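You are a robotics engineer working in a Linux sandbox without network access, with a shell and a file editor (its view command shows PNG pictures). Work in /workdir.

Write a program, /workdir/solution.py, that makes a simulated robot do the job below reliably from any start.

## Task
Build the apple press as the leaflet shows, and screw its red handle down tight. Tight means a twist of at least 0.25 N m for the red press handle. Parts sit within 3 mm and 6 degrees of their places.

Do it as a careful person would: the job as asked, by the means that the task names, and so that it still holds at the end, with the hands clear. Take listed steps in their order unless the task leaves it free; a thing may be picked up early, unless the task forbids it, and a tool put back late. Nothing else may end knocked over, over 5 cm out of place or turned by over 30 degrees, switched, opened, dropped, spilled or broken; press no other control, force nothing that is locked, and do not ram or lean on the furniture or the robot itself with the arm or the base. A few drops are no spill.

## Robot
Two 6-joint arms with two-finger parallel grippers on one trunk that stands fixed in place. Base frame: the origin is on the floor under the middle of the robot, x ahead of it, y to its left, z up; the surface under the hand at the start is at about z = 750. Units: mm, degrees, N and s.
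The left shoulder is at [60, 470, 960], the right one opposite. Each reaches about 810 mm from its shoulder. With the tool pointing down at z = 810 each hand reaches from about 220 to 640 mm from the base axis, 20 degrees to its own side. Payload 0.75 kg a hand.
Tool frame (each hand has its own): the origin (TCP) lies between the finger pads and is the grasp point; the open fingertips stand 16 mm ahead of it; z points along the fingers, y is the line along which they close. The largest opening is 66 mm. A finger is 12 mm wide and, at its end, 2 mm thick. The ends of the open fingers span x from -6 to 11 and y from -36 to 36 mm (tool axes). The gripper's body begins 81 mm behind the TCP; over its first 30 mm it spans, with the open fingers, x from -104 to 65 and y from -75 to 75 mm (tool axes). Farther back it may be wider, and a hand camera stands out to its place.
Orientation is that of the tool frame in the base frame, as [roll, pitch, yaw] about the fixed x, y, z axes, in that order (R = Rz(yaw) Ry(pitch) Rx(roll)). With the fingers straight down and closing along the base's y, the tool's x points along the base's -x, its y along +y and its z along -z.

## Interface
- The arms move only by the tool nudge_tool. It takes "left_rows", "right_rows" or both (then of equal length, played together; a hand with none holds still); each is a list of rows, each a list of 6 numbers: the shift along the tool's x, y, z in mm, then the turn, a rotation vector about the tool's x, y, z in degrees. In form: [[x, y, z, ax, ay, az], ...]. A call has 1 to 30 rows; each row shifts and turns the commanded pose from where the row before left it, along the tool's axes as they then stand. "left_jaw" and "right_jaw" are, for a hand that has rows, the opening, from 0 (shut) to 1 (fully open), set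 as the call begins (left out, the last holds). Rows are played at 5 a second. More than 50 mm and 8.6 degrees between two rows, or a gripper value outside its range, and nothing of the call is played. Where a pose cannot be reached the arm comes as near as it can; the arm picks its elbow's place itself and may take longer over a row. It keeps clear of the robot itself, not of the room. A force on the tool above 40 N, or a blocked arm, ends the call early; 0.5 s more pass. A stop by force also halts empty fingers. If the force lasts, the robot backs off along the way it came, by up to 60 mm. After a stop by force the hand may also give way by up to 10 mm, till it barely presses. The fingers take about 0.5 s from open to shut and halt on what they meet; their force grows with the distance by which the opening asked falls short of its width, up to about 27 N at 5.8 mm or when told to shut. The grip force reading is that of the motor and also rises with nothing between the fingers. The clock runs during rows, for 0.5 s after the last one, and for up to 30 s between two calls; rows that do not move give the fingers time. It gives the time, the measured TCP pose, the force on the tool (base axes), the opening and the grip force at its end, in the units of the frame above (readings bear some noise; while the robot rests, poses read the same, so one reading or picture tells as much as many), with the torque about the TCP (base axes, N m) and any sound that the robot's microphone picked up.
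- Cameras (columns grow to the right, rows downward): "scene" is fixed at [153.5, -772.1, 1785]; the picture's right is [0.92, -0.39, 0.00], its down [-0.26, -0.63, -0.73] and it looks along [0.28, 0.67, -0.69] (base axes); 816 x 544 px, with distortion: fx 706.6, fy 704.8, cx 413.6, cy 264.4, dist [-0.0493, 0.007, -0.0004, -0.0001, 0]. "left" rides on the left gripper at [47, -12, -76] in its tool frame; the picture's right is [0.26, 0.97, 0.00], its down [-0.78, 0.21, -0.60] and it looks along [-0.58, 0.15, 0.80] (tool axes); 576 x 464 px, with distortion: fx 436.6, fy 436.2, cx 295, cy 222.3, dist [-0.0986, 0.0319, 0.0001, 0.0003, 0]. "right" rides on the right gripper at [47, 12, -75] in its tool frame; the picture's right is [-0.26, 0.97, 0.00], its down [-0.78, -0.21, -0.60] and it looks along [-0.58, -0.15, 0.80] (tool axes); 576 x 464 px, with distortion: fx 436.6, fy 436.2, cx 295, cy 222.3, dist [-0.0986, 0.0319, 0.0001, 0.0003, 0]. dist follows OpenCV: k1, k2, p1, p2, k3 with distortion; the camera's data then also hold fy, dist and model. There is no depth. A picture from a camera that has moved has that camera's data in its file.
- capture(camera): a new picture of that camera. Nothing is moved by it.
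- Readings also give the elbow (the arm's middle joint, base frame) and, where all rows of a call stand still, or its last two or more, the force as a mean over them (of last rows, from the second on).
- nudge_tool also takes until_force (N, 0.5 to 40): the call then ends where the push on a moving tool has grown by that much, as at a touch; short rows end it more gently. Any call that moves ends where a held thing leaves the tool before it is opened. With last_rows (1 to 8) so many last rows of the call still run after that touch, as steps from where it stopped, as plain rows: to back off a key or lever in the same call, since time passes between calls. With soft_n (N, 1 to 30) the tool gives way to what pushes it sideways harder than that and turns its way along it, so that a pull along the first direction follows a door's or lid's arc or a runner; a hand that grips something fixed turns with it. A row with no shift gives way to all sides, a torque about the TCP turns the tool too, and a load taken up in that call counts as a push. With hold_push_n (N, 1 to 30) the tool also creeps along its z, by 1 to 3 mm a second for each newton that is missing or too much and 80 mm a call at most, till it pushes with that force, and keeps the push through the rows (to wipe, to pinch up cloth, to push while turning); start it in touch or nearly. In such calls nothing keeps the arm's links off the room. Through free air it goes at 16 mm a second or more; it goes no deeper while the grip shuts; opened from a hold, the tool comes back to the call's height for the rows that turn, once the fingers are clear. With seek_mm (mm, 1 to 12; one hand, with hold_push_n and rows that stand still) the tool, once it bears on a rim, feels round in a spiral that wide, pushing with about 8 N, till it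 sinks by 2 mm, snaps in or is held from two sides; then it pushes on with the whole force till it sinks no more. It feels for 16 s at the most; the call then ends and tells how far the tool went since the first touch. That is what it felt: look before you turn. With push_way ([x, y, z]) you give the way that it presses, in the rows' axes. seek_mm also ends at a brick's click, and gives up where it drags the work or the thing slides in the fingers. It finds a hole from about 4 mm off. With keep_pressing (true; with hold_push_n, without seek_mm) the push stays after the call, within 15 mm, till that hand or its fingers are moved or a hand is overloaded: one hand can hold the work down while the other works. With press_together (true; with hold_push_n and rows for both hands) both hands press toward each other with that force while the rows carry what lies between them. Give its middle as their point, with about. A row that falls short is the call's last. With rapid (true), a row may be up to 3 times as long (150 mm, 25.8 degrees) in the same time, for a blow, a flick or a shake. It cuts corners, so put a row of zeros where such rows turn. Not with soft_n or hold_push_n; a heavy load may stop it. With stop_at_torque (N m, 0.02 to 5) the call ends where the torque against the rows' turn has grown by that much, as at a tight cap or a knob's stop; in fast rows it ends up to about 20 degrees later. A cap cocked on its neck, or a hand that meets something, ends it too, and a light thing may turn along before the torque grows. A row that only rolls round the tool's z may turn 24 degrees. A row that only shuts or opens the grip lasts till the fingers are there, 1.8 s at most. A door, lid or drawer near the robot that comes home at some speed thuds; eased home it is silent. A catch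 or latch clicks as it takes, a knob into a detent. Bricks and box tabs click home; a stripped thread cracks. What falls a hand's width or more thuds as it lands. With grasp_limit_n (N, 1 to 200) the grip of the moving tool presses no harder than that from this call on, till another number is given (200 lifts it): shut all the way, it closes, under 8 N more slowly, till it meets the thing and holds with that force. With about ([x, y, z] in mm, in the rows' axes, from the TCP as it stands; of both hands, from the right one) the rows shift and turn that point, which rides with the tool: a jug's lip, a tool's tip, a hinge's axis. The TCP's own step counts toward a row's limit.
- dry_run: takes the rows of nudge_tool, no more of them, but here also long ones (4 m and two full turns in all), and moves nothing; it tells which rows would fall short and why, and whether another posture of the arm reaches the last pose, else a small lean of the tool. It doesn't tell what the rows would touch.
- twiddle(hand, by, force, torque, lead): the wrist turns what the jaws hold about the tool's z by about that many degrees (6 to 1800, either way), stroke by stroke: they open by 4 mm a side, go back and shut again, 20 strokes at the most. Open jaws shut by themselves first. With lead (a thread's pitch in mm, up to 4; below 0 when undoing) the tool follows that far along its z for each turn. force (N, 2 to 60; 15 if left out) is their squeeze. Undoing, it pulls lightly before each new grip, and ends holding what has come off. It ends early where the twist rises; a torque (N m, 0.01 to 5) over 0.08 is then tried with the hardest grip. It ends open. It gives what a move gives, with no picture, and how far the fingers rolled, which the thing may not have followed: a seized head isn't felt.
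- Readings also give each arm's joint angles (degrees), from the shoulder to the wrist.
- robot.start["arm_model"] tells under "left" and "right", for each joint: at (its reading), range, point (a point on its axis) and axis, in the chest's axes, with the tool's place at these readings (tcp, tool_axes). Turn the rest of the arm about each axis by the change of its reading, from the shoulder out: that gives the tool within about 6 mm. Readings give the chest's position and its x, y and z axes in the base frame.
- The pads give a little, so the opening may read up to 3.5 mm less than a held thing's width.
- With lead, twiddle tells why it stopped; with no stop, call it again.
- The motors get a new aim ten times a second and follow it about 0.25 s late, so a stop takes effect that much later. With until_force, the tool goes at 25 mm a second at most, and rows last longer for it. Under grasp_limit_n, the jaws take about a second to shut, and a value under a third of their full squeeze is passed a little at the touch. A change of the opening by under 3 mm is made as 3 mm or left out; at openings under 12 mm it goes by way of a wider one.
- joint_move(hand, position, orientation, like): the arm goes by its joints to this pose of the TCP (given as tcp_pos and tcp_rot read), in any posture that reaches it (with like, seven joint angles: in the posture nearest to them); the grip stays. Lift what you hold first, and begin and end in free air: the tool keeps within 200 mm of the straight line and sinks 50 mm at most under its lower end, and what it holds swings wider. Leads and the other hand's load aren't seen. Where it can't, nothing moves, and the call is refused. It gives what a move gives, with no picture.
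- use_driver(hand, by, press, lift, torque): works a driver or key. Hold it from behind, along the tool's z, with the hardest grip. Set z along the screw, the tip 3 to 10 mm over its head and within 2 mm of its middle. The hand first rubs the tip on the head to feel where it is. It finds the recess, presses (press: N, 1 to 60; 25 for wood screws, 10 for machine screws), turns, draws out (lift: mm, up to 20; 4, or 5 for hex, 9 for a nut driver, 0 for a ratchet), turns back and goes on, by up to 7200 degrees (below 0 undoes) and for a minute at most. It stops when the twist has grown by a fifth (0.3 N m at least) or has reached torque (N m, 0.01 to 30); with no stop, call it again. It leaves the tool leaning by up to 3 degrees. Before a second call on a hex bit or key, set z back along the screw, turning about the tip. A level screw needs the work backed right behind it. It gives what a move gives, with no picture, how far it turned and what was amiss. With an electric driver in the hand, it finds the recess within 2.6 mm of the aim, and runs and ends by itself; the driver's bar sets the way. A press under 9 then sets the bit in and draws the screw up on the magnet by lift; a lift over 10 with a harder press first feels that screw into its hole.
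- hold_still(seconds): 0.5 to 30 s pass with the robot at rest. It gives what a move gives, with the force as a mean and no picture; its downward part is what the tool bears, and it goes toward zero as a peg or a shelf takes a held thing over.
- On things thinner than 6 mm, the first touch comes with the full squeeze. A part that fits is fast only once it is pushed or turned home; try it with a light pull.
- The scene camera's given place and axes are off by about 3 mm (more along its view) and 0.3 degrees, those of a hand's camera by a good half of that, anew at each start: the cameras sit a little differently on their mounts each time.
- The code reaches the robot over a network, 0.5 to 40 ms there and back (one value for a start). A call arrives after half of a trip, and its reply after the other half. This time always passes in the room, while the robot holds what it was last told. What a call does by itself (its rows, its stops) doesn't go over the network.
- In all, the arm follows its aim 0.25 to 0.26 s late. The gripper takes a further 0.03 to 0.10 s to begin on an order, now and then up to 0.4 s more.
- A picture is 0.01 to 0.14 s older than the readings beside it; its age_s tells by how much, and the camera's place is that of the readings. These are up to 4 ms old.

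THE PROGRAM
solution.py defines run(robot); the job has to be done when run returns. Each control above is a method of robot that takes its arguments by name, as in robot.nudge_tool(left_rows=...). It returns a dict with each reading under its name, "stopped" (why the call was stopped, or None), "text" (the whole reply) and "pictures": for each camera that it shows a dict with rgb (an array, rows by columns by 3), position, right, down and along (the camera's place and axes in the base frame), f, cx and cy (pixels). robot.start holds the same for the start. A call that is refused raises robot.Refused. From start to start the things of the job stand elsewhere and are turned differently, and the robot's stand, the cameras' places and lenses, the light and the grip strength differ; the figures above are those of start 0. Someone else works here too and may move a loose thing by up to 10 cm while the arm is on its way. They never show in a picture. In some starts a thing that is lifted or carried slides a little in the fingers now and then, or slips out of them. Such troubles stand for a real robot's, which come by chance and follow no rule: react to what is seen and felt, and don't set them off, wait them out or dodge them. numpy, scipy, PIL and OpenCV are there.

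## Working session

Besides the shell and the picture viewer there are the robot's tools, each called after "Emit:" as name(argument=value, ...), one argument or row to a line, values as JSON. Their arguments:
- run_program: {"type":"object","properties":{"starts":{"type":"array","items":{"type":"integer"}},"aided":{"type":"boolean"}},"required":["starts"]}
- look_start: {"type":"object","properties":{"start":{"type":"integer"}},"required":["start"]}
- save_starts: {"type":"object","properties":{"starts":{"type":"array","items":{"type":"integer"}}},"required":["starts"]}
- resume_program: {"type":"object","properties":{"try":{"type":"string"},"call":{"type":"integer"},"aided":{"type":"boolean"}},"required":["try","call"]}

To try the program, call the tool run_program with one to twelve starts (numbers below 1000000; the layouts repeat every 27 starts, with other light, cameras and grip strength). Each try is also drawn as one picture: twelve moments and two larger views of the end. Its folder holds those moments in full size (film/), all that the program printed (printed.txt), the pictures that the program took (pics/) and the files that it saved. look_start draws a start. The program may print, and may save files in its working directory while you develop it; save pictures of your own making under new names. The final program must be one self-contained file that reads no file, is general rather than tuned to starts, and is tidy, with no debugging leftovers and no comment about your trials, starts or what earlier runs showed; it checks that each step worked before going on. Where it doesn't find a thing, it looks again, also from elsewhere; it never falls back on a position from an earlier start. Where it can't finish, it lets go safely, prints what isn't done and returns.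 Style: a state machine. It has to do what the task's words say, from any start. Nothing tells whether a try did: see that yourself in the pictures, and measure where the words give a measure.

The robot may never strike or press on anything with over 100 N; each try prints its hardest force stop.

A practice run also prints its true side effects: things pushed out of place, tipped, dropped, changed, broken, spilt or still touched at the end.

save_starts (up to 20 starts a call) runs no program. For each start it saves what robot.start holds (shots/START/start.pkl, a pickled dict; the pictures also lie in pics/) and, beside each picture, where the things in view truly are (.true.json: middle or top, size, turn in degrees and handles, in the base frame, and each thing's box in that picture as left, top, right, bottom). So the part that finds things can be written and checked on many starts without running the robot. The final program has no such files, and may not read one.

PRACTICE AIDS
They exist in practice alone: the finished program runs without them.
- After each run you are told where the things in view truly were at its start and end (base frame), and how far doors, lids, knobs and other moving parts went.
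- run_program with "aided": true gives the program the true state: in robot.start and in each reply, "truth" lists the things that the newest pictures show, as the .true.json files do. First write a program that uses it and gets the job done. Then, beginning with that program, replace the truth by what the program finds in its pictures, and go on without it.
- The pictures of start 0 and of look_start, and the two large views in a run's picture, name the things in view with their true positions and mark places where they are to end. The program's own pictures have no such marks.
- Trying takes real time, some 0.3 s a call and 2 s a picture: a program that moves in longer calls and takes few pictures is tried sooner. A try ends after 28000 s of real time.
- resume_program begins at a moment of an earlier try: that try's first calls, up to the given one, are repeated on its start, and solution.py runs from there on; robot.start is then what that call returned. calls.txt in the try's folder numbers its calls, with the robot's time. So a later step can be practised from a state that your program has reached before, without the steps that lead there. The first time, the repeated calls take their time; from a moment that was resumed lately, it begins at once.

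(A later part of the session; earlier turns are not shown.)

```bash
cd /workdir; cat src/j_job.py
```

```text
# ---------------------------------------------------------------- the job

IN_HAND = (1.4, 0.4, 1.6, 0.7, 2.5, 0.7)
SLID = (5.0, 0.5, 6.0, 0.5, 10.0, 0.5)
TRIES, STROKES = 24, 24
OVER_BAR, SHORT, STROKE_END, TWIST = 42.0, 30.0, 120.0, 0.62


class Job:
    """A state machine: each state is a method that does one step, checks it and gives the next state."""

    def __init__(self, robot):
        self.bench = Bench(robot)
        self.finder, self.planner = Finder(self.bench), Planner(self.bench)
        self.part = self.move = self.tour = None
        self.troubles, self.tries, self.views = 0, 0, []
        self.strokes, self.tight = 0, False

    def run(self, state):
        while state:
            try:
                state = self.step(state)
            except Exception as trouble:
                print(f'{state.__name__}: {trouble}')
                self.troubles += 1
                self.tries += 1
                state = self.recover if self.tries < TRIES else self.give_up if self.tries < TRIES + 4 else None
        undone = [part.name for part in self.bench.parts if not part.seated]
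        if undone:
            print('Not in place: ' + ', '.join(undone) + '.')
        print('The press is built and its handle is tight.' if self.tight else 'The handle is not screwed tight.')

    def step(self, state):
        return state()

    # ------------------------------------------------------------ getting to know the table

    def survey(self):
        bench, finder = self.bench, self.finder
        fixed = [bench.stand, bench.mat, bench.rack]
        for picture, camera in finder.tour():
            for thing in fixed + bench.parts:
                if thing.T is None and thing.name != 'stave':
                    finder.spot(picture, camera, thing, finder.area(), 0.95 if camera is bench.scene else 1.2)
            if all(thing.T is not None for thing in fixed):
                return self.calibrate
        raise Trouble('the stand, the mat or the rack is not found')

    def calibrate(self):
        """Each hand looks at the fixed things from several sides, which shows its joints' errors."""
        bench = self.bench
        for arm in bench.arms:
            earlier = []
            for mark in (bench.stand, bench.rack) * 2 + (bench.stand,):
                if bench.view(arm, mark, (240, 300, 370), earlier):
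                    bench.look(arm.camera)
                    earlier.append(arm.q)
        return self.choose

    # ------------------------------------------------------------ one part after the other

    def choose(self):
        waiting = [part for part in self.bench.parts if not part.seated]
        self.move, self.tour, self.tries = None, None, 0
        self.views, self.planner.shunned, self.finder.dismissed = [], [], []
        if not waiting:
            return self.screw
        self.part = waiting[0]
        return self.plan if self.part.name == 'stave' else self.inspect if self.part.T is not None else self.search

    def berths(self):
        """The places into which the part may have fallen by itself."""
        return self.planner.seats(self.part) + self.planner.holes(self.part) * (self.part.name == 'stave')

    def book(self, place):
        """Notes that the part is in a place, and gives the next state."""
        if self.part.name == 'stave' and place.parent is not self.bench.mat:
            self.part.put(place.parent, place.T, IN_SLOT)
        self.part.seated = place.final
        return self.choose if place.final else self.plan

    def inspect(self):
        """A close look at the part, to see how it lies and what lies by it."""
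        bench, finder, part = self.bench, self.finder, self.part
        at = part.pose()[:3, 3]
        near = 140 + 1.1 * part.kind.shape.radius + np.array([0, 35])
        ways = itertools.product((near, near + 90), (bench.nearer(at), bench.other(bench.nearer(at))))
        arm = next((arm for distances, arm in ways if bench.view(arm, part, distances, self.views)), None)
        if arm:
            self.views.append(arm.q)
            picture = bench.look(arm.camera)
            finder.review(picture, arm.camera, at, part)
            sure = (part.parent is not bench.top and finder.confirm(picture, arm.camera, part)
                    or part.name != 'stave' and finder.spot(picture, arm.camera, part, finder.area(at)))
            if sure or finder.retrieve(picture, arm.camera, part, finder.area(at), self.berths()):
                if part is bench.hoop:
                    finder.tell_faces(picture, arm.camera, part)
                return self.found if sure or len(self.views) > 1 else self.inspect
        part.lose()
        return self.search

    def found(self):
        return next((self.book(berth) for berth in self.berths() if berth.holds(self.part)), self.plan)

    def search(self):
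        """Looks on for a part whose place is not known; a stave that is not found soon is left till the last."""
        finder, part = self.finder, self.part
        self.spend()
        self.tour, self.views = self.tour or finder.tour(part.near), []
        for looks, (picture, camera) in enumerate(self.tour):
            if (finder.retrieve(picture, camera, part, finder.area(finder.focus(camera), 220), self.berths())
                    or part.name != 'stave' and finder.spot(picture, camera, part, finder.area(), 1.05)):
                return self.inspect
            if looks > 5 and self.likes():
                return self.plan
        self.tour, finder.dismissed = None, []
        raise Trouble(f'the {part.name} is not found')

    def spend(self):
        """Counts a try at the present part."""
        self.tries += 1
        if self.tries >= TRIES:
            raise Trouble(f'too many tries at the {self.part.name}')

    def likes(self):
        """The parts of the present kind that wait in a known place."""
        return [part for part in self.bench.parts if part.name == self.part.name and not part.seated and part.T is not None]

    def plan(self):
        """Chooses the next move; a stave that lies about comes before those in the rack."""
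        self.spend()
        racked = [part for part in self.likes() if part.parent is self.bench.rack]
        groups = [[part] for part in self.likes() if part not in racked] + [racked] * bool(racked)
        if not groups:
            return self.search
        self.move = next(filter(None, (self.planner.plan(parts) for parts in groups)), None)
        if self.move is None:
            self.part = groups[0][0]
            if self.part.parent is self.bench.mat and 8 < self.tries < 12:
                self.finder.dismiss(self.part)
            raise Trouble(f'no way to take the {self.part.name} to its place')
        self.part, self.views, self.tour = self.move.part, [], None
        return self.approach

    def approach(self):
        """Takes the hand over the part for a last look at it."""
        bench, finder, move = self.bench, self.finder, self.move
        arm, part = move.arm, move.part
        at = part.pose()[:3, 3]
        hover = joints_like(arm.side, part.pose() @ move.grasp @ shift(z=-BACK_OFF), move.pick_posture)
        wide = bench.clearance(arm, hover[None], bench.obstacles(), WIDEST)[0] > 8
        way = np.linspace(move.pick_posture, move.place_posture, 6)
        bench.visit(arm, hover, WIDEST if wide else move.opening, way)
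        picture = bench.look(arm.camera)
        if not bench.measure(picture, arm.camera, part).good:
            raise Trouble(f'the {part.name} is not where it was')
        return self.plan if finder.review(picture, arm.camera, at, part) else self.grasp

    def take(self, opening):
        """Goes in with the jaws this wide, and shuts them on the part."""
        move = self.move
        arm, part = move.arm, move.part
        tool = part.pose() @ move.grasp
        self.bench.open(arm, opening)
        arm.settle(tool @ shift(z=-BACK_OFF), tool @ shift(z=-22), within=2.5)
        arm.settle(tool, within=1.3)
        arm.jaws(0)
        if not move.width - 4.5 < arm.opening < move.width + 3 or arm.opening < 0.6:
            arm.jaws(opening)
            raise Trouble(f'the fingers missed the {part.name}')
        part.put(arm, inv(move.grasp), self.play(IN_HAND), move.grasp)
        arm.held, move.width = part, arm.opening
        return tool

    def grasp(self):
        """Takes the part and lifts it; from under the pan or its spout it is first drawn out."""
        bench, arm, part = self.bench, self.move.arm, self.part
        way = bench.way_out(part, LIFT)
        tool = pose(way) @ self.take(self.move.opening)
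        self.shift_held(*[tool] * bool(way.any()), shift(z=LIFT) @ tool)
        return self.carry

    def play(self, spread):
        """How loosely a part sits in the fingers: the farther off its middle it is held, the more it droops."""
        droop = 0.08 * abs(inv(self.move.grasp)[1, 3]) + 1.0 * (self.part.name != 'stave')
        return np.add(spread, (0, 0, 0, droop, droop / 3, droop / 3))

    def tool(self, height, offset=np.eye(4)):
        """The tool's pose that puts the held part this high over its place."""
        return self.move.place.pose() @ shift(z=height) @ offset @ self.move.place.rest @ inv(self.part.T)

    def hover(self, height, within):
        self.move.arm.settle(self.tool(height), within=within, point=self.part.T[:3, 3])

    def height(self):
        return self.move.place.offset(self.part)[2, 3]

    def holding(self):
        return self.move.arm.opening > max(0.5 * self.move.width, self.move.width - 5)

    def shift_held(self, *targets, **options):
        stopped = self.move.arm.glide(*targets, step=7, **options)
        if not self.holding():
            raise Trouble(f'the {self.part.name} has left the fingers')
        if stopped:
            raise Trouble(f'the {self.part.name} has met something')

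    def postures(self, *heights):
        return [joints_like(self.move.arm.side, self.tool(height), self.move.place_posture) for height in heights]

    def carry(self):
        """Takes the part over its place."""
        over, down = self.postures(self.move.place.rise, self.move.drop)
        self.bench.travel(self.move.arm, over, [down])
        if not self.holding():
            raise Trouble(f'the {self.part.name} has left the fingers')
        return self.post

    def post(self):
        """Takes the other hand to where it can watch the part go down."""
        bench, arm, place = self.bench, self.move.arm, self.move.place
        heights = (place.rise, place.gates[-1] + 8, self.move.drop)
        postures = self.postures(*heights)
        cases = [(self.part, place.pose() @ shift(z=height) @ place.rest, arm.bodies(q)) for height, q in zip(heights[:2], postures)]
        cases.append((place.parent, place.parent.pose(), arm.bodies(postures[0])))
        leaving = joints_like(arm.side, self.tool(0) @ shift(z=-BACK_OFF), postures[2])
        q = bench.viewpoint(bench.other(arm), cases[:2 + (place.parent is not bench.mat)], (200, 250, 310, 380),
                            arm.bodies(postures[2]) + arm.bodies(leaving, WIDEST), self.views)
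        if q is None:
            raise Trouble(f'no view of the held {self.part.name}')
        self.views.append(q)
        bench.visit(bench.other(arm), q)
        return self.lower if self.move.stalls else self.align

    def watch(self):
        """Measures the held part with the other hand's camera and, if that shows little of it, with the hand's own.

        Gives the other hand's picture, or None if the part is not seen.
        """
        bench, part, arm = self.bench, self.part, self.move.arm
        pictures, seen = [], 0
        for camera in [bench.other(arm).camera] + [arm.camera] * int(arm.opening > 15):
            if seen < 65:
                pictures.append(bench.look(camera))
                fit = bench.track(pictures[-1], camera, part, self.play(SLID), inv(part.T), 24)
                seen += fit.count * fit.good
        return pictures[0] if seen else None

    def align(self):
        """Sees how the part sits in the fingers, and that its place is still free."""
        bench, move = self.bench, self.move
        picture = self.watch()
        if picture is None:
            raise Trouble(f'the held {self.part.name} is not seen')
        slid = twist(self.part.T @ move.grasp)
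        crowded = not move.place.final and self.finder.review(picture, bench.other(move.arm).camera,
                                                              move.place.pose()[:3, 3], self.part)
        if crowded or norm(slid[:3]) > 5 or norm(slid[3:]) > 8:
            return self.redirect
        self.hover(move.place.rise, 2.0)
        return self.lower

    def redirect(self):
        """Finds the way on for the part as it now sits in the fingers: as before or, after many tries, aside."""
        place = self.move.place
        self.spend()
        again = [place] * (len(self.views) < 4 and self.planner.free(self.part, place))
        onward = self.planner.onward(self.move, again) or self.planner.aside(self.move)
        if onward is None:
            raise Trouble(f'no place for the held {self.part.name}')
        if onward.place.final != place.final:
            self.views = []
        self.move = onward
        return self.carry

    def sink(self, height, push=0.0):
        """Lowers the part in stages, the first a short one; False where the hand is held up."""
        for stage in np.r_[np.arange(self.height() - 12, height + 9, -30), height]:
            for _ in range(2):
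                self.shift_held(self.tool(stage), push=push * (stage == height), free=stage > self.move.drop)
                if self.height() < stage + 4:
                    break
            else:
                return False
        return True

    def wiggle(self, height):
        """Works the part about a little under a light push; True once it has gone down."""
        for reach in (1.5, 3.0):
            level = self.height() - 5
            self.shift_held(*[self.tool(level, small(np.r_[reach * c, reach * s, 0, reach * s / 2, -reach * c / 2, reach * c * s * 2]))
                              for c, s, _ in circle(1, 0, 8)], free=False)
            if self.height() < level + 2 and self.sink(height, 3):
                return True
        return False

    def lower(self):
        """One leg down: lines the part up at a gate, and lowers it to the next or into its place."""
        move, height = self.move, self.height()
        gates = [gate for gate in move.place.gates if gate < height + 22]
        if not gates or move.stalls and gates[0] < height:
            gates.insert(0, height + 5)
        goal = gates[1] + 6 if gates[1:] else move.drop
        self.hover(gates[0], 0.9)
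        if move.stalls and self.watch():
            self.hover(gates[0], 0.9)
        down = self.sink(goal, 3 * (not gates[1:])) or self.wiggle(goal)
        may_pivot = norm(move.grasp[:2, 3]) > 30 and move.place.final
        if (gates[1:] or may_pivot or not down) and self.watch():
            down = self.height() < goal + 4 + 4 * len(gates[1:]) and tilt_of(move.place.offset(self.part)) < 6
        if not down:
            raise Trouble(f'the {self.part.name} is held up {self.height():.0f} mm over its place')
        move.stalls = 0
        return self.lower if gates[1:] else self.release

    def release(self):
        move = self.move
        arm = move.arm
        arm.glide(arm.pose(), free=False)
        arm.jaws(release_opening(move.width + 1))
        arm.held = None
        self.part.put(move.place.parent, move.place.T @ move.place.rest, (0.8, 0.8, 3, 1.2, 1.2, 2))
        arm.glide(arm.pose() @ shift(z=-BACK_OFF), step=6)
        return self.check

    def check(self):
        """Looks whether the part is in its place; from elsewhere too, if it does not seem so."""
        bench, part, place = self.bench, self.part, self.move.place
        arm, self.views = bench.other(self.move.arm), []
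        for attempt in range(3):
            if attempt:
                part.put(place.parent, place.T, (1, 1, 5, 3, 3, 3))
                bench.park(bench.other(arm))
                bench.view(arm, part, (200, 250, 310), self.views)
            self.views.append(arm.q)
            good = bench.track(bench.look(arm.camera), arm.camera, part, COCKED).good
            if good and place.holds(part):
                return self.book(place)
            if not place.final:
                return self.inspect
            arm = bench.other(arm) if attempt else arm
        off = place.offset(part)
        if good and norm(off[:2, 3]) < 6 and self.tries < TRIES / 2:
            return self.reseat
        if good and norm(off[:3, 3]) < 6:
            return self.book(place)
        raise Trouble(f'the {part.name} is not in its place')

    def reseat(self):
        """Takes hold of a part that has not gone all the way down, to work it home."""
        move = self.move
        self.spend()
        opening = release_opening(move.width + 3)
        hover = self.part.pose() @ move.grasp @ shift(z=-BACK_OFF)
        self.bench.visit(move.arm, joints_like(move.arm.side, hover, move.place_posture), opening)
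        self.take(opening)
        self.views, move.stalls = [], 1
        return self.post

    # ------------------------------------------------------------ the handle

    def fork(self):
        """The tool's pose, unrolled, with its open fingers astride the handle; it leans only as far as it must."""
        left = self.bench.left
        at = apply(self.bench.handle.pose(), (0, 0, BAR))
        out = at - SHOULDERS['left']
        for lean in range(0, 31, 2):
            F = pose(at) @ turn('z', np.arctan2(out[1], out[0]) / RAD) @ turn('y', 180 - lean)
            F = F @ shift(z=35 * np.sin(lean * RAD) - 2)
            if left.slack(joints_for('left', np.array([F, F @ shift(z=-OVER_BAR)]), False)).min() > 14 - lean / 3:
                return F
        raise Trouble('the handle is out of reach')

    def astride(self, F):
        """The roll at which the fingers can go down on both sides of the bar, a little short of it."""
        x, y, _ = self.bench.handle.pose()[:3, 0] @ F[:3, :3]
        return wrap(np.arctan2(y, x) / RAD + 60 - SHORT - STROKE_END + 160, 180) + STROKE_END - 160

    def rolled(self, F):
        return yaw_of(inv(F) @ self.bench.left.pose())

    def gap(self):
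        """Looks at the handle; gives its height over the washer."""
        bench = self.bench
        if not any([self.finder.confirm(bench.look(arm.camera), arm.camera, bench.handle) for arm in bench.arms]):
            raise Trouble('the handle is not seen on the spindle')
        return (inv(bench.stand.pose()) @ bench.handle.pose())[2, 3] - SCREWED

    def screw(self):
        """Takes the open hand over the handle."""
        bench = self.bench
        F = self.fork()
        bench.visit(bench.left, joints_for('left', F @ turn('z', self.astride(F)) @ shift(z=-OVER_BAR), False))
        return self.stroke

    def stroke(self):
        """Half a turn: the fingers go down astride the bar and push it round; near the end, step by step."""
        bench, arm, handle = self.bench, self.bench.left, self.bench.handle
        gap, F = self.gap(), self.fork()
        self.strokes += 1
        if self.strokes > STROKES:
            self.tries = TRIES
            raise Trouble('the handle does not go down')
        start = at = self.rolled(F) + wrap(self.astride(F) - self.rolled(F), 180)
        arm.settle(F @ turn('z', at) @ shift(z=-OVER_BAR), F @ turn('z', at), within=2)
        borne = 0.0
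        while at < STROKE_END and borne < TWIST:
            step = 3 if borne > 0.2 else 12 if gap < 1.8 else 360
            at, before = min(at + step, STROKE_END), at
            borne = arm.roll(F, before, at, stop_at_torque=1.5 * TWIST)
        at = self.rolled(F)
        turned = max(0, at - start - SHORT)
        T = inv(bench.stand.pose()) @ handle.pose()
        handle.put(bench.stand, shift(z=T[2, 3] - PITCH * turned / 360) @ turn('z', yaw_of(T) - turned), (0.3, 0.3, 0.6, 1, 1, 8))
        arm.glide(F @ turn('z', at - SHORT), F @ turn('z', at - SHORT) @ shift(z=-OVER_BAR))
        if borne >= TWIST:
            return self.finish
        F = self.fork()
        arm.roll(F @ shift(z=-OVER_BAR), at - SHORT, self.astride(F))
        return self.stroke

    def finish(self):
        gap = self.gap()
        if gap > 2.5:
            raise Trouble(f'the handle is stiff {gap:.0f} mm over the washer')
        self.tight = True
        return self.withdraw

    def withdraw(self):
        for arm in self.bench.arms:
            self.bench.park(arm)
        return None

    # ------------------------------------------------------------ when a step has not worked

    def back_off(self, arm):
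        """Draws an empty hand back along its fingers, if it is close to something."""
        if self.bench.clearance(arm, arm.q[None], self.bench.obstacles())[0] < 10:
            arm.glide(arm.pose() @ shift(z=-BACK_OFF), step=6)

    def recover(self):
        """Gets the hands free, and goes on from what is known now."""
        bench, part = self.bench, self.part
        if self.tight:
            return self.withdraw
        if part is None:
            return self.survey
        if self.move and self.move.arm.held:
            return self.persist
        self.views = []
        if self.move:
            self.planner.shunned.append(self.move.pick_posture)
        for arm in bench.arms:
            self.back_off(arm)
        if part.seated:
            part.loosen((0, 0, 1, 0, 0, 30))
            return self.screw
        return self.inspect if part.T is not None else self.search

    def persist(self):
        """Goes on after a trouble with the part in hand: by where it is, and by whether it is still held."""
        move, part = self.move, self.part
        arm, place = move.arm, move.place
        arm.jaws(0)
        off, height = place.offset(part), self.height()
        in_line = norm(off[:2, 3]) < 10 and height < place.gates[0] + 6
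        if not self.holding():
            if in_line and height < move.drop + 6:
                return self.release
            arm.held, self.views, self.tour = None, [], None
            part.lose()
            arm.glide(arm.pose() @ shift(z=-BACK_OFF), step=6)
            return self.search
        part.loosen(self.play(IN_HAND), inv(part.T))
        if in_line:
            move.stalls += 1
            if move.stalls < 3:
                return self.lower
            if part.name != 'stave' and height < place.gates[0] - 12:
                return self.release
            self.shift_held(shift(z=place.rise - height) @ arm.pose())
        return self.redirect

    def give_up(self):
        """Puts down what is held, as low over a free place as can be, and withdraws."""
        move = self.move
        if move and move.arm.held and self.holding():
            self.move = self.planner.aside(move) or move
            self.carry()
            self.sink(self.move.drop)
            self.release()
        for arm in self.bench.arms:
            self.back_off(arm)
        return self.withdraw
```

```bash
cd /workdir; cat src/i_plan.py; cat src/f_arm.py
```

```text
# ---------------------------------------------------------------- choosing grasps

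BACK_OFF, LIFT, HOVER = 45.0, 36.0, 18.0
ANGLES = np.arange(0, 360, 15.0)


class Place:
    """Where a part is to go: an upright frame in a parent, the turns about its axis that do as well,
    the heights above it at which the part must be in line, and how the part rests in the frame."""

    def __init__(self, parent, T, spins, gates, rise=None, final=False, rest=np.eye(4)):
        self.parent, self.T, self.spins, self.gates, self.final = parent, T, np.array(spins), gates, final
        self.rise, self.rest = gates[0] + HOVER if rise is None else rise, rest

    def pose(self):
        return self.parent.pose() @ self.T

    def spun(self, degrees):
        spins = (self.spins - degrees) % 360
        return Place(self.parent, self.T @ turn('z', degrees), spins, self.gates, self.rise, self.final, self.rest)

    def offset(self, part):
        """A part's pose relative to the one that it is to have."""
        return inv(self.pose()) @ part.pose() @ inv(self.rest)

    def holds(self, part):
        off = self.offset(part)
        return norm(off[:2, 3]) < 4 and abs(off[2, 3]) < 3.2 and tilt_of(off) < 4


class Move:
    """One part taken by one arm to one place."""

    def __init__(self, arm, part, hold, opening, postures, place, merit):
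        self.arm, self.part, self.opening = arm, part, opening
        self.grasp, self.width, self.drop = hold.T, hold.width, hold.drop * place.final
        self.pick_posture, self.place_posture = postures
        self.place, self.merit, self.stalls = place, merit, 0


def approach_opening(width, tight):
    return width + 9 if tight else min(WIDEST, max(width + 20, 40))


def release_opening(width):
    return max(width + 4.5, 13.0)


class Planner:
    """Rates each way to hold a part, where it lies and where it goes, by reach and clearance.

    Postures in which a move has just failed are shunned.
    """

    def __init__(self, bench):
        self.bench, self.shunned = bench, []

    def rate(self, arm, part, holds, W, rise, angles, opening, dropping=False, astride=True):
        """Merits [angle, hold] of holding the part at the pose W, and the postures to do so.

        With astride, the open hand must also keep clear of the part itself.
        """
        obstacles = self.bench.obstacles([part])
        grasps = np.array([shift(z=hold.drop * dropping) @ hold.T for hold in holds])
        tools = (W @ turn('z', ANGLES)[:, None] @ grasps)[:, :, None]
        q = joints_for(arm.side, np.broadcast_to(tools, tools.shape[:2] + (2, 4, 4)), np.array([False, True]))
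        ways = [tools @ shift(z=-s * BACK_OFF) for s in (0.2, 0.55, 1)] + [shift(z=s * rise) @ tools for s in (0.3, 0.65, 1)]
        path = np.stack([q] + [joints_like(arm.side, way, q) for way in ways], axis=3)
        room = arm.slack(path).min(axis=3)
        steady = np.abs(np.nan_to_num(path - q[..., None, :])).max(axis=(3, 4)) < 50
        merits = np.where((room > 2) & steady & angles[:, None, None], np.minimum(room, 16) / 4, -np.inf)
        merits -= np.nan_to_num(np.abs(q[..., 3])) / 90
        merits -= 6 * np.nan_to_num(np.maximum(0, arm.strain(q, part) - arm.TOO_HEAVY)) ** 2
        for posture in self.shunned:
            merits -= 1.5 * (np.abs(q - posture).max(axis=-1) < 12)
        best = merits.argmax(axis=2)[..., None]
        merits = np.take_along_axis(merits, best, 2)[..., 0]
        path = np.take_along_axis(path, best[..., None, None], 2)[:, :, 0]
        widths = np.array([hold.width for hold in holds])
        for width in set(widths):
            able = np.isfinite(merits) & (widths == width)
            if able.any():
                itself = self.bench.clearance(arm, path[able][:, :4].reshape(-1, 6), [(part.kind.shape, W)] * astride,
                                              opening(width), most=4)
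                gaps = self.bench.clearance(arm, path[able].reshape(-1, 6), obstacles, opening(width), most=6)
                gaps = gaps.reshape(-1, 7).min(axis=1)
                fits = (gaps > 0.8) & (itself.reshape(-1, 4).min(axis=1) > 0.8)
                merits[able] += np.where(fits, 4 * np.log(np.maximum(gaps, 0.1) / 6) / 2, -np.inf)
        return merits, path[:, :, 0]

    def picks(self, arm, part, W, tight=False):
        return self.rate(arm, part, part.kind.holds, W, LIFT, ANGLES % part.kind.sides == 0,
                         lambda width: approach_opening(width, tight)) + (tight,)

    def drops(self, arm, part, place):
        angles = np.isin(ANGLES, (place.spins[:, None] + ANGLES[ANGLES % part.kind.sides == 0]) % 360)
        return self.rate(arm, part, part.kind.holds, place.pose(), place.rise, angles, release_opening, place.final)

    def pair(self, arm, part, place, picks, drops):
        """The best move from ratings at both ends; None if no hold does for both."""
        spins = place.spins
        merits = np.array([picks[0] + np.roll(drops[0], -round(spin / 15), axis=0) for spin in spins])
        merits += [hold.merit for hold in part.kind.holds] + 0.3 * self.bench.rng.random(merits.shape)
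        s, a, k = np.nonzero(np.isfinite(merits))
        if not len(s):
            return None
        grasps = turn('z', ANGLES[a]) @ np.array([hold.T for hold in part.kind.holds])[k]
        first, last = picks[1][a, k], drops[1][(a + np.round(spins[s] / 15).astype(int)) % len(ANGLES), k]
        halfway = tool_at(arm.side, (first + last) / 2) @ inv(grasps)
        tumble = np.arccos(np.clip(halfway[:, 2, 2], -1, 1)) / RAD
        merits = merits[s, a, k] - tumble * (0.015 + part.kind.kg / 3) - np.abs(first - last).max(axis=1) / 150
        merits -= 1.5 * (first[:, 4] * last[:, 4] < 0)
        n = merits.argmax()
        hold = part.kind.holds[k[n]]._replace(T=grasps[n])
        return Move(arm, part, hold, approach_opening(hold.width, picks[2]), (first[n], last[n]),
                    place.spun(spins[s[n]]), merits[n] + 0.8)

    def towards(self, arm, part, holds, starts, place, tight=False):
        """The best move to a place by one of a few holds, which begin at the postures starts; None if none gets there."""
        laid = [hold._replace(T=place.rest @ hold.T) for hold in holds]
        if min(hold.T[2, 2] for hold in laid) > (-0.7 if tilt_of(place.rest) else 0.1):
            return None
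        merits, postures = self.rate(arm, part, laid, place.pose(), place.rise, np.isin(ANGLES, place.spins),
                                     release_opening, place.final, False)
        merits += [hold.merit for hold in holds] - np.nan_to_num(np.abs(postures - starts).max(axis=2)) / 60
        a, k = np.unravel_index(merits.argmax(), merits.shape)
        if np.isfinite(merits[a, k]):
            return Move(arm, part, holds[k], approach_opening(holds[k].width, tight), (starts[k], postures[a, k]),
                        place.spun(ANGLES[a]), merits[a, k])
        return None

    def onward(self, move, places):
        """How a move can go on to the first of these places that the part, as it now sits in the fingers, can reach."""
        hold = Hold(inv(move.part.T), move.width, 0.0, move.drop)
        moves = (self.towards(move.arm, move.part, [hold], move.arm.q[None], place) for place in places)
        return next(filter(None, moves), None)

    def aside(self, move):
        """How a held part can be put down out of the way."""
        return self.onward(move, itertools.chain(self.stages(move.part), self.layings(move.part)))

    def seats(self, part):
        """Where a part belongs in the press; for a stave, the free slots, the farthest first."""
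        bench, height = self.bench, SEATS[part.name]
        if part.name == 'stave':
            slots = [Place(bench.floor, T, (0, 180), [98, 20], 104, True) for T in bench.vacant(bench.floor, part)]
            return sorted(slots, key=lambda slot: -norm((slot.pose()[:3, 3] - SHOULDERS['left'])[:2]))
        gates = [SPINDLE + 4 - height] + [COLLAR + 4 - height] * (part.name in ('pan', 'floor'))
        spins = ANGLES[ANGLES % {'pan': 360, 'floor': 90}.get(part.name, 15) == 0]
        if part.name == 'hoop':
            return [Place(bench.floor, shift(z=height - SEATS['floor']), spins, gates + [21], final=True)]
        spout = turn('z', 180 + wrap(yaw_of(bench.stand.T), 90) - yaw_of(bench.stand.T))
        return [Place(bench.stand, shift(z=height) @ spout, spins, gates, final=True)]

    def holes(self, stave):
        return [Place(self.bench.rack, T, (0, 180), [RACK + 4]) for T in self.bench.vacant(self.bench.rack, stave)]

    def spots(self, part, margin, rest=np.eye(4)):
        """The places on the mat that leave a part, resting like this, a margin all round."""
        bench = self.bench
        corners = apply(rest, part.kind.shape.corners) * [1, 1, 0]
        corners = corners[ConvexHull(corners[:, :2]).vertices]
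        edge = bench.mat.kind.shape.corners.max(axis=0) - 0.6 * corners[:, 1].max() - 3 - margin
        spots = np.array([shift(x, y) for x in np.arange(-edge[0], edge[0], 15) for y in np.arange(-edge[1], edge[1], 15)])
        others = [(thing.kind.shape, thing.pose()) for thing in bench.things([part, bench.mat])] + [(PLATFORM, np.eye(4))]
        points = np.vstack([corners * share + z * UP for share in (1, 0.5) for z in (6, 42)])
        free = np.array([bench.gaps(apply(bench.mat.pose() @ spots @ turn('z', spin), points), np.zeros(len(points)), others, margin + 1)
                         for spin in (ANGLES if np.ptp(norm(corners, axis=1)) > 5 else [0])]) > margin
        free = np.broadcast_to(free, (len(ANGLES), len(spots))).T
        return [Place(bench.mat, T, ANGLES[spins], [5.0], rest=rest) for T, spins in zip(spots, free) if spins.mean() > 0.45]

    @staticmethod
    def apart(places, cost, gap, count):
        """The cheapest of these places that lie a gap from each other."""
        at = np.array([place.pose()[:3, 3] for place in places]).reshape(-1, 3)
        return [places[k] for k in distinct(at, -np.array([cost(point) for point in at]), count, gap, len(at))]

    def stages(self, part):
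        """Places where a part can be stood to be taken up anew, the handiest for both hands first."""
        bench = self.bench
        places = self.holes(part) if part.name == 'stave' else self.spots(part, 12)
        if part in (bench.hoop, bench.piston):
            places += [Place(bench.rack, shift(0, y, RACK), ANGLES, [5.0]) for y in (67.5, 22.5, -22.5)]
        places = [place for place in places if place.parent is bench.mat or self.free(part, place)]
        return self.apart(places, lambda point: max(norm(point - at) for at in SHOULDERS.values()), 40, 6)

    def free(self, part, place):
        """Whether no loose thing lies in a part's way down to a place."""
        loose = [(other.kind.shape, other.pose()) for other in self.bench.parts
                 if other is not part and other.T is not None and not other.seated]
        skin = apply(place.pose() @ np.array([shift(z=z) for z in (0, 8, 20, 40)]) @ place.rest, part.kind.skin)
        return bool(self.bench.gaps(skin, np.zeros(len(part.kind.skin)), loose).min() > 2)

    def layings(self, part):
        """Places, the nearest first, where a part can be laid down and then be taken in a hold that stands it up."""
        kind, at = part.kind, part.pose()[:3, 3]
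        for place in self.apart(self.spots(part, 20, kind.toppled[0]) if kind.spare else [], lambda point: norm(point - at), 60, 24):
            holds = [hold._replace(T=place.rest @ turn('z', a) @ hold.T) for hold in kind.spare
                     for a in range(0, 360, max(kind.sides, 90)) if hold.T[2, 2] < -0.42]
            merits = self.rate(self.bench.nearer(place.pose()[:3, 3]), part, [hold for hold in holds if hold.T[2, 2] < -0.5],
                               place.pose(), LIFT, np.isin(ANGLES, place.spins[::2]), lambda width: width + 20, astride=False)[0]
            spins = ANGLES[merits.max(axis=1) > 0.8]
            for rest, a in itertools.product(kind.toppled, range(0, 360, kind.sides)) if len(spins) else ():
                yield Place(place.parent, place.T, spins, place.gates, rest=rest @ turn('z', a))

    def plan(self, parts):
        """The next move towards getting one of these like parts to a seat, the first if it can be; None if there is none."""
        fitter, seats = self.bench.left, self.seats(parts[0])
        seat = next((seat for seat in seats if self.free(parts[0], seat)), seats[0])
        if tilt_of(parts[0].pose()) > 50:
            return self.rescue(parts[0], seats)
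        parts = sorted(parts, key=lambda part: norm(part.pose()[:3, 3] - SHOULDERS['left']))
        drops = self.drops(fitter, parts[0], seat)
        moves = []
        for tight in (False, True):
            moves += [self.pair(fitter, part, seat, self.picks(fitter, part, part.pose(), tight), drops) for part in parts[:3]]
            moves = [move for move in moves if move]
            if any(move.merit > 2.5 for move in moves):
                return max(moves, key=lambda move: move.merit)
        for move in self.relays(parts[-1], seat, drops):
            moves.append(move)
            if max(move.merit for move in moves) > 3 - len(moves) / 2:
                break
        return max(moves, key=lambda move: move.merit) if moves else self.rescue(parts[0], seats)

    def relays(self, part, seat, drops):
        """Moves that put a part down where the left hand can take it to its seat."""
        fitter = self.bench.left
        for tight, arm in itertools.product((False, True), self.bench.arms[::-1]):
            picks = self.picks(arm, part, part.pose(), tight)
            for stage in self.stages(part) if np.isfinite(picks[0]).any() else ():
                there = self.drops(arm, part, stage)
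                for spins in stage.spins[::3, None] if part is self.bench.pan else [stage.spins]:
                    stage.spins = spins
                    first = self.pair(arm, part, stage, picks, there)
                    then = first and self.pair(fitter, part, seat, self.picks(fitter, part, first.place.pose()), drops)
                    if then:
                        first.merit = min(first.merit, then.merit) - 2.5
                        yield first

    def rescue(self, part, seats):
        """A move for a part that lies awkwardly: to stand it up or, failing that, to lay it down in the open."""
        bench, kind = self.bench, part.kind
        holds, grasps = list(kind.holds) + kind.spare, []
        for F, arm, tight in itertools.product([np.eye(4)] + END_FOR_END.get(part.name, []), bench.arms, (False, True)):
            merits, postures = self.rate(arm, part, holds, part.pose() @ F, LIFT, ANGLES % kind.sides == 0,
                                         lambda width: approach_opening(width, tight))
            merits += 0.5 * bench.rng.random(merits.shape) - tight
            best = [(a, k) for k, a in enumerate(merits.argmax(axis=0)) if np.isfinite(merits[a, k])]
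            if best:
                grasps.append((F, arm, tight, [holds[k]._replace(T=turn('z', ANGLES[a]) @ holds[k].T, merit=merits[a, k])
                                               for a, k in best], np.array([postures[at] for at in best])))
        for places in itertools.chain([seats + self.stages(part)], zip(self.layings(part))) if grasps else ():
            moves = [(self.towards(arm, part, chosen, starts, place, tight), F) for F, arm, tight, chosen, starts in grasps
                     for place in places if arm is bench.left or not place.final]
            move, F = max([found for found in moves if found[0]], key=lambda found: found[0].merit, default=(None, None))
            if move:
                part.relabel(F)
                return move
        return None


# ---------------------------------------------------------------- moving an arm

class Trouble(Exception):
    """A step did not work; the text says why."""


class Lag:
    """How far each joint comes to rest beyond its aim: sag and friction, kept up to date by the readings."""
    SAG = np.array([0, 0.165, 0.11, 0.6, 0.55, 0.6])
    FRICTION, DRAG = np.array([0.13, 0.1, 0.05, 0.2, 0.15, 0.15]), np.array([0, 0.105, 0.085, 0, 0, 0])
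    STIFFNESS = np.array([0.75, 4.6, 4.0, 0.18, 0.65, 0.18])
    SCATTER = np.array([0.06, 0.11, 0.14, 0.1, 0.12, 0.1])

    def __init__(self):
        self.trim = np.zeros((6, 2))
        self.P = self.SCATTER[:, None, None] ** 2 * np.diag([4.0, 1.0])

    def at(self, own, load, ways):
        """The lag under the torques of the arm's own weight and of a load, for joints that move these ways."""
        friction = self.FRICTION + self.DRAG * np.abs(own + load) + self.trim[:, 1]
        return self.SAG * own + load / self.STIFFNESS + self.trim[:, 0] - ways * friction

    def learn(self, missed, ways, moved):
        drift = np.minimum(0.5 + np.abs(moved) / 8, 3)
        self.P += self.SCATTER[:, None, None] ** 2 * drift[:, None, None] * np.diag([1.0, 0.03])
        if np.abs(missed).max() < 1.5:
            H = np.c_[np.abs(ways), -ways]
            PH = (self.P @ H[..., None])[..., 0]
            gain = PH / ((PH * H).sum(axis=1) + self.SCATTER ** 2)[:, None]
            self.trim += gain * missed[:, None]
            self.P -= gain[:, :, None] * PH[:, None]


class Arm:
    """One arm. The true joint angles are the read ones plus errors that the belief estimates."""
    OFFSET, FLEX = (0.7, 0.7, 0.9, 1.6, 1.3, 4.0), (0.01, 0.03, 0.06, 0.3, 0.3, 0.5)
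    PLAY, WOBBLE = (0.01, 0.01, 0.01, 0.04, 0.04, 0.12), (0.02, 0.03, 0.025, 0.08, 0.07, 0.08)
    STILL = np.array([0.05, 0.12, 0.09, 0.12, 0.11, 0.2])
    HEAVY, TOO_HEAVY = 8.4, 9.9

    def __init__(self, side, robot, belief, on_reply):
        self.side, self.robot, self.belief, self.on_reply = side, robot, belief, on_reply
        self.rows = belief.add(self, np.r_[self.OFFSET, self.FLEX, self.PLAY, self.WOBBLE])
        self.errors = np.zeros((4, 6))
        self.errors[1, 3:], self.errors[2, 5] = (0.25, 0.15, 0.3), 0.1
        self.camera = Thing(belief, side)
        self.camera.put(self, MOUNTS[side], (1.5, 1.2, 1.5, 0.18, 0.18, 0.18))
        self.held = self.read = self.order = None
        self.lag, self.strained = Lag(), False
        self.take(robot.start)

    def take(self, reply):
        """Takes in a reading; the tool's pose sharpens the rounded joint angles."""
        side = self.side
        q = np.delete(reply[side + '_joint angles'], 2) * SIGNS[side]
        tool = pose(reply[side + '_tcp_pos'], Rotation.from_euler('xyz', reply[side + '_tcp_rot'], True).as_matrix())
        links = frames(side, q)
        J, weights = jacobian(links), np.array([100.0] * 3 + [625.0] * 3)
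        q = q + np.linalg.solve(J.T * weights @ J + 625 * np.eye(6), J.T * weights @ twist(inv(links[5]) @ tool))
        if self.read is not None:
            keep = np.exp(-np.abs(q - self.read) / 4)
            self.errors[3] *= keep
            self.belief.fade(self.rows[18:], keep, np.sqrt(1 - keep ** 2) * self.WOBBLE)
        self.read, self.opening = q, reply[side + '_gripper_width']
        self.torque = np.array(reply[side + '_wrist_torque'])
        self.causes = self.causes_at(q)
        self.correct(np.zeros(24))

    def torques(self, q):
        """The joints' torques from the arm's own weight, and those from what it holds."""
        links = frames(self.side, q)
        load = [] if self.held is None else [(5, apply(self.held.T, self.held.kind.core.mean(axis=0)), self.held.kind.kg)]
        return gravity_torques(links, MASSES), gravity_torques(links, load)

    def strain(self, q, load=None):
        """The shoulder's torque at these postures, with a thing in the hand."""
        return gravity_torques(frames(self.side, q), MASSES + [(5, np.zeros(3), load.kind.kg if load else 0)])[..., 1]

    def causes_at(self, q):
        torques = sum(self.torques(q))
        return np.array([np.ones(6), torques - [0, 6, 3.3, 0, 0, 0], np.tanh(torques / 0.03), np.ones(6)])

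    def correct(self, change):
        self.errors += change.reshape(4, 6)
        self.q = self.read + (self.errors * self.causes).sum(axis=0)
        self.links = frames(self.side, self.q)

    def doubt(self):
        """Allows for the arm having shifted in its joints."""
        self.belief.fade(self.rows[18:], np.ones(6), np.full(6, 0.3))

    def pose(self):
        return self.links[5]

    def sensitivity(self):
        H = np.zeros((6, len(self.belief.P)))
        H[:, self.rows] = np.tile(jacobian(self.links), 4) * self.causes.ravel()
        return H

    def bodies(self, q=None, opening=None):
        """The arm as (shape, pose) pairs, fingers first."""
        links = self.links if q is None else frames(self.side, q)
        half = (self.opening if opening is None else opening) / 2
        return ([(shape, links[5] @ shift(y=sign * half)) for sign, shape in FINGERS.items()]
                + [(shape, links[k]) for k, shape in LINK_SHAPES.items()])

    def slack(self, q):
        return slack(q - self.errors[0] * [1, 1, 0, 1, 0, 1])

    def orders(self, path):
        """The aims that lead along a path of true joint angles, and each joint's last way."""
        at, order, ways, orders = self.read, None if self.strained else self.order, np.zeros(6), []
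        for q in path:
            errors = self.errors * self.causes_at(q)
            q = q - errors[:3].sum(axis=0) - errors[3] * np.exp(-np.abs(q - self.q) / 4)
            moves = np.abs(q - at) > self.STILL
            ways = np.where(moves, np.sign(q - at), ways)
            aim = q - self.lag.at(*self.torques(q), ways)
            order, at = aim if order is None else np.where(moves, aim, order), np.where(moves, q, at)
            orders.append(order)
        return orders, ways

    def call(self, control, order, ways, **arguments):
        """Calls a control that ends at this aim. ways is None if the hand may then bear on something."""
        before = self.read
        reply = getattr(self.robot, control)(**arguments)
        self.on_reply(reply)
        self.order, self.strained = None if reply['stopped'] else order, ways is None
        if ways is not None and not reply['stopped']:
            self.lag.learn(self.read - order - self.lag.at(*self.torques(self.read), ways), ways, self.read - before)
        return reply['stopped']

    def swing(self, goal):
        """Goes by the joints through free air. Stretched out, the shoulder has strength for short legs only."""
        legs = np.linspace(self.q, goal, int(abs(goal[1] - self.q[1]) / 4) + 2)
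        heavy = np.r_[self.strain(legs, self.held) > self.HEAVY, True]
        for k in range(1, len(legs)):
            stopped = (heavy[k] or heavy[k + 1]) and self.leg(legs[k])
            if stopped:
                raise Trouble(f'the {self.side} arm was stopped: {stopped}')

    def leg(self, q, splits=2):
        """One joint move; in halves if the robot finds no way."""
        orders, ways = self.orders([q])
        order = np.clip(orders[0], LOWEST - 8 * (LOWEST > 0) + 0.5, HIGHEST - 0.5)
        T = tool_at(self.side, order)
        angles = Rotation.from_matrix(T[:3, :3]).as_euler('xyz', degrees=True)
        try:
            return self.call('joint_move', order, ways, hand=self.side, position=T[:3, 3].tolist(),
                             orientation=angles.tolist(), like=np.insert(order * SIGNS[self.side], 2, 0).tolist())
        except self.robot.Refused:
            if not splits:
                raise
            return self.leg(0.55 * self.q + 0.45 * q, splits - 1) or self.leg(q, splits - 1)

    def play(self, orders, ways=None, **options):
        """Sends aims as rows, with more between those that lie far apart, 30 to a call."""
        aims, orders = np.array([self.order, *orders]), []
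        for a, b in zip(aims, aims[1:]):
            way = twist(inv(tool_at(self.side, a)) @ tool_at(self.side, b))
            orders += list(np.linspace(a, b, int(max(norm(way[:3]) / 40, norm(way[3:]) / 7.5)) + 2)[1:])
        for first in range(0, len(orders), 30):
            part = orders[first:first + 30]
            tools = tool_at(self.side, np.array([self.order] + part))
            options[self.side + '_rows'] = [twist(inv(A) @ B).tolist() for A, B in zip(tools, tools[1:])]
            stopped = self.call('nudge_tool', part[-1], ways if first + 30 >= len(orders) else None, **options)
            if stopped:
                return stopped
        return None

    def follow(self, path):
        """Goes through postures in free air, more slowly where the shoulder is near the end of its strength."""
        self.anchor()
        steps = np.where(self.strain(path, self.held) > self.TOO_HEAVY, 3, 1)
        path = np.vstack([np.linspace(a, b, n + 1)[1:] for a, b, n in zip([self.q, *path], path, steps)])
        orders, ways = self.orders(path)
        stopped = self.play(orders + orders[-1:], ways)
        if stopped:
            raise Trouble(f'the {self.side} arm was stopped: {stopped}')

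    def anchor(self):
        """After a stop the motors' aim is unknown; this sets it to where the arm is."""
        if self.order is None:
            self.leg(self.q)
        if self.order is None:
            raise Trouble(f'the {self.side} arm is blocked')

    def glide(self, *targets, step=10.0, push=0.0, free=True, **options):
        """Takes the tool along straight lines, then presses down with push newtons; free: it touches nothing."""
        self.anchor()
        path, start = [self.q], self.pose()
        for target in targets:
            way = twist(inv(start) @ target)
            n = int(max(norm(way[:3]) / step, norm(way[3:]) / min(step, 7.0))) + 1
            for k in range(1, n + 1):
                path.append(joints_like(self.side, blend(start, target, k / n), path[-1]))
            start = target
        if self.slack(np.array(path[1:])).min() < -4:
            raise Trouble(f'the {self.side} arm cannot follow a straight line here')
        orders, ways = self.orders(path[1:])
        if push:
            links = frames(self.side, path[-1])
            torques = jacobian(links)[:3].T @ -links[5][2, :3] * push / RAD / 1000
            orders += [orders[-1] + share * torques / Lag.STIFFNESS for share in (0.5, 1)]
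        return self.play(orders + orders[-1:], ways if free and not push else None, **options)

    def miss(self, target, point=(0, 0, 0)):
        """How far a point of the tool is from where it would be at target; height and turns count less."""
        off = apply(self.pose(), point) - apply(target, point)
        return max(norm(off[:2]), abs(off[2]) / 2, norm(twist(inv(target) @ self.pose())[3:]))

    def settle(self, *targets, within, point=(0, 0, 0)):
        """Glides through free air and corrects till the tool is within so many mm of the last target."""
        for attempt in range(5):
            if self.miss(targets[-1], point) < within * (1 + attempt / 8):
                return
            stopped = self.glide(*targets)
            if stopped:
                raise Trouble(f'the {self.side} arm was stopped: {stopped}')
            targets = targets[-1:]

    def roll(self, frame, start, end, **options):
        """Rolls the tool about the z axis of a frame; gives the twist (N m) that it then bears against the roll."""
        stopped = self.glide(*[frame @ turn('z', a) for a in np.linspace(start, end, 5)[1:]], free=False, **options)
        borne = -self.torque @ self.pose()[:3, 2]
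        if stopped and borne < options['stop_at_torque'] * 0.7:
            raise Trouble(f'the {self.side} hand was stopped as it turned: {stopped}')
        return borne

    def jaws(self, opening):
        self.anchor()
        strained = self.strained
        self.play([self.order] * 2, **{self.side + '_jaw': min(opening / WIDEST, 1.0)})
        self.strained = strained or not opening
```

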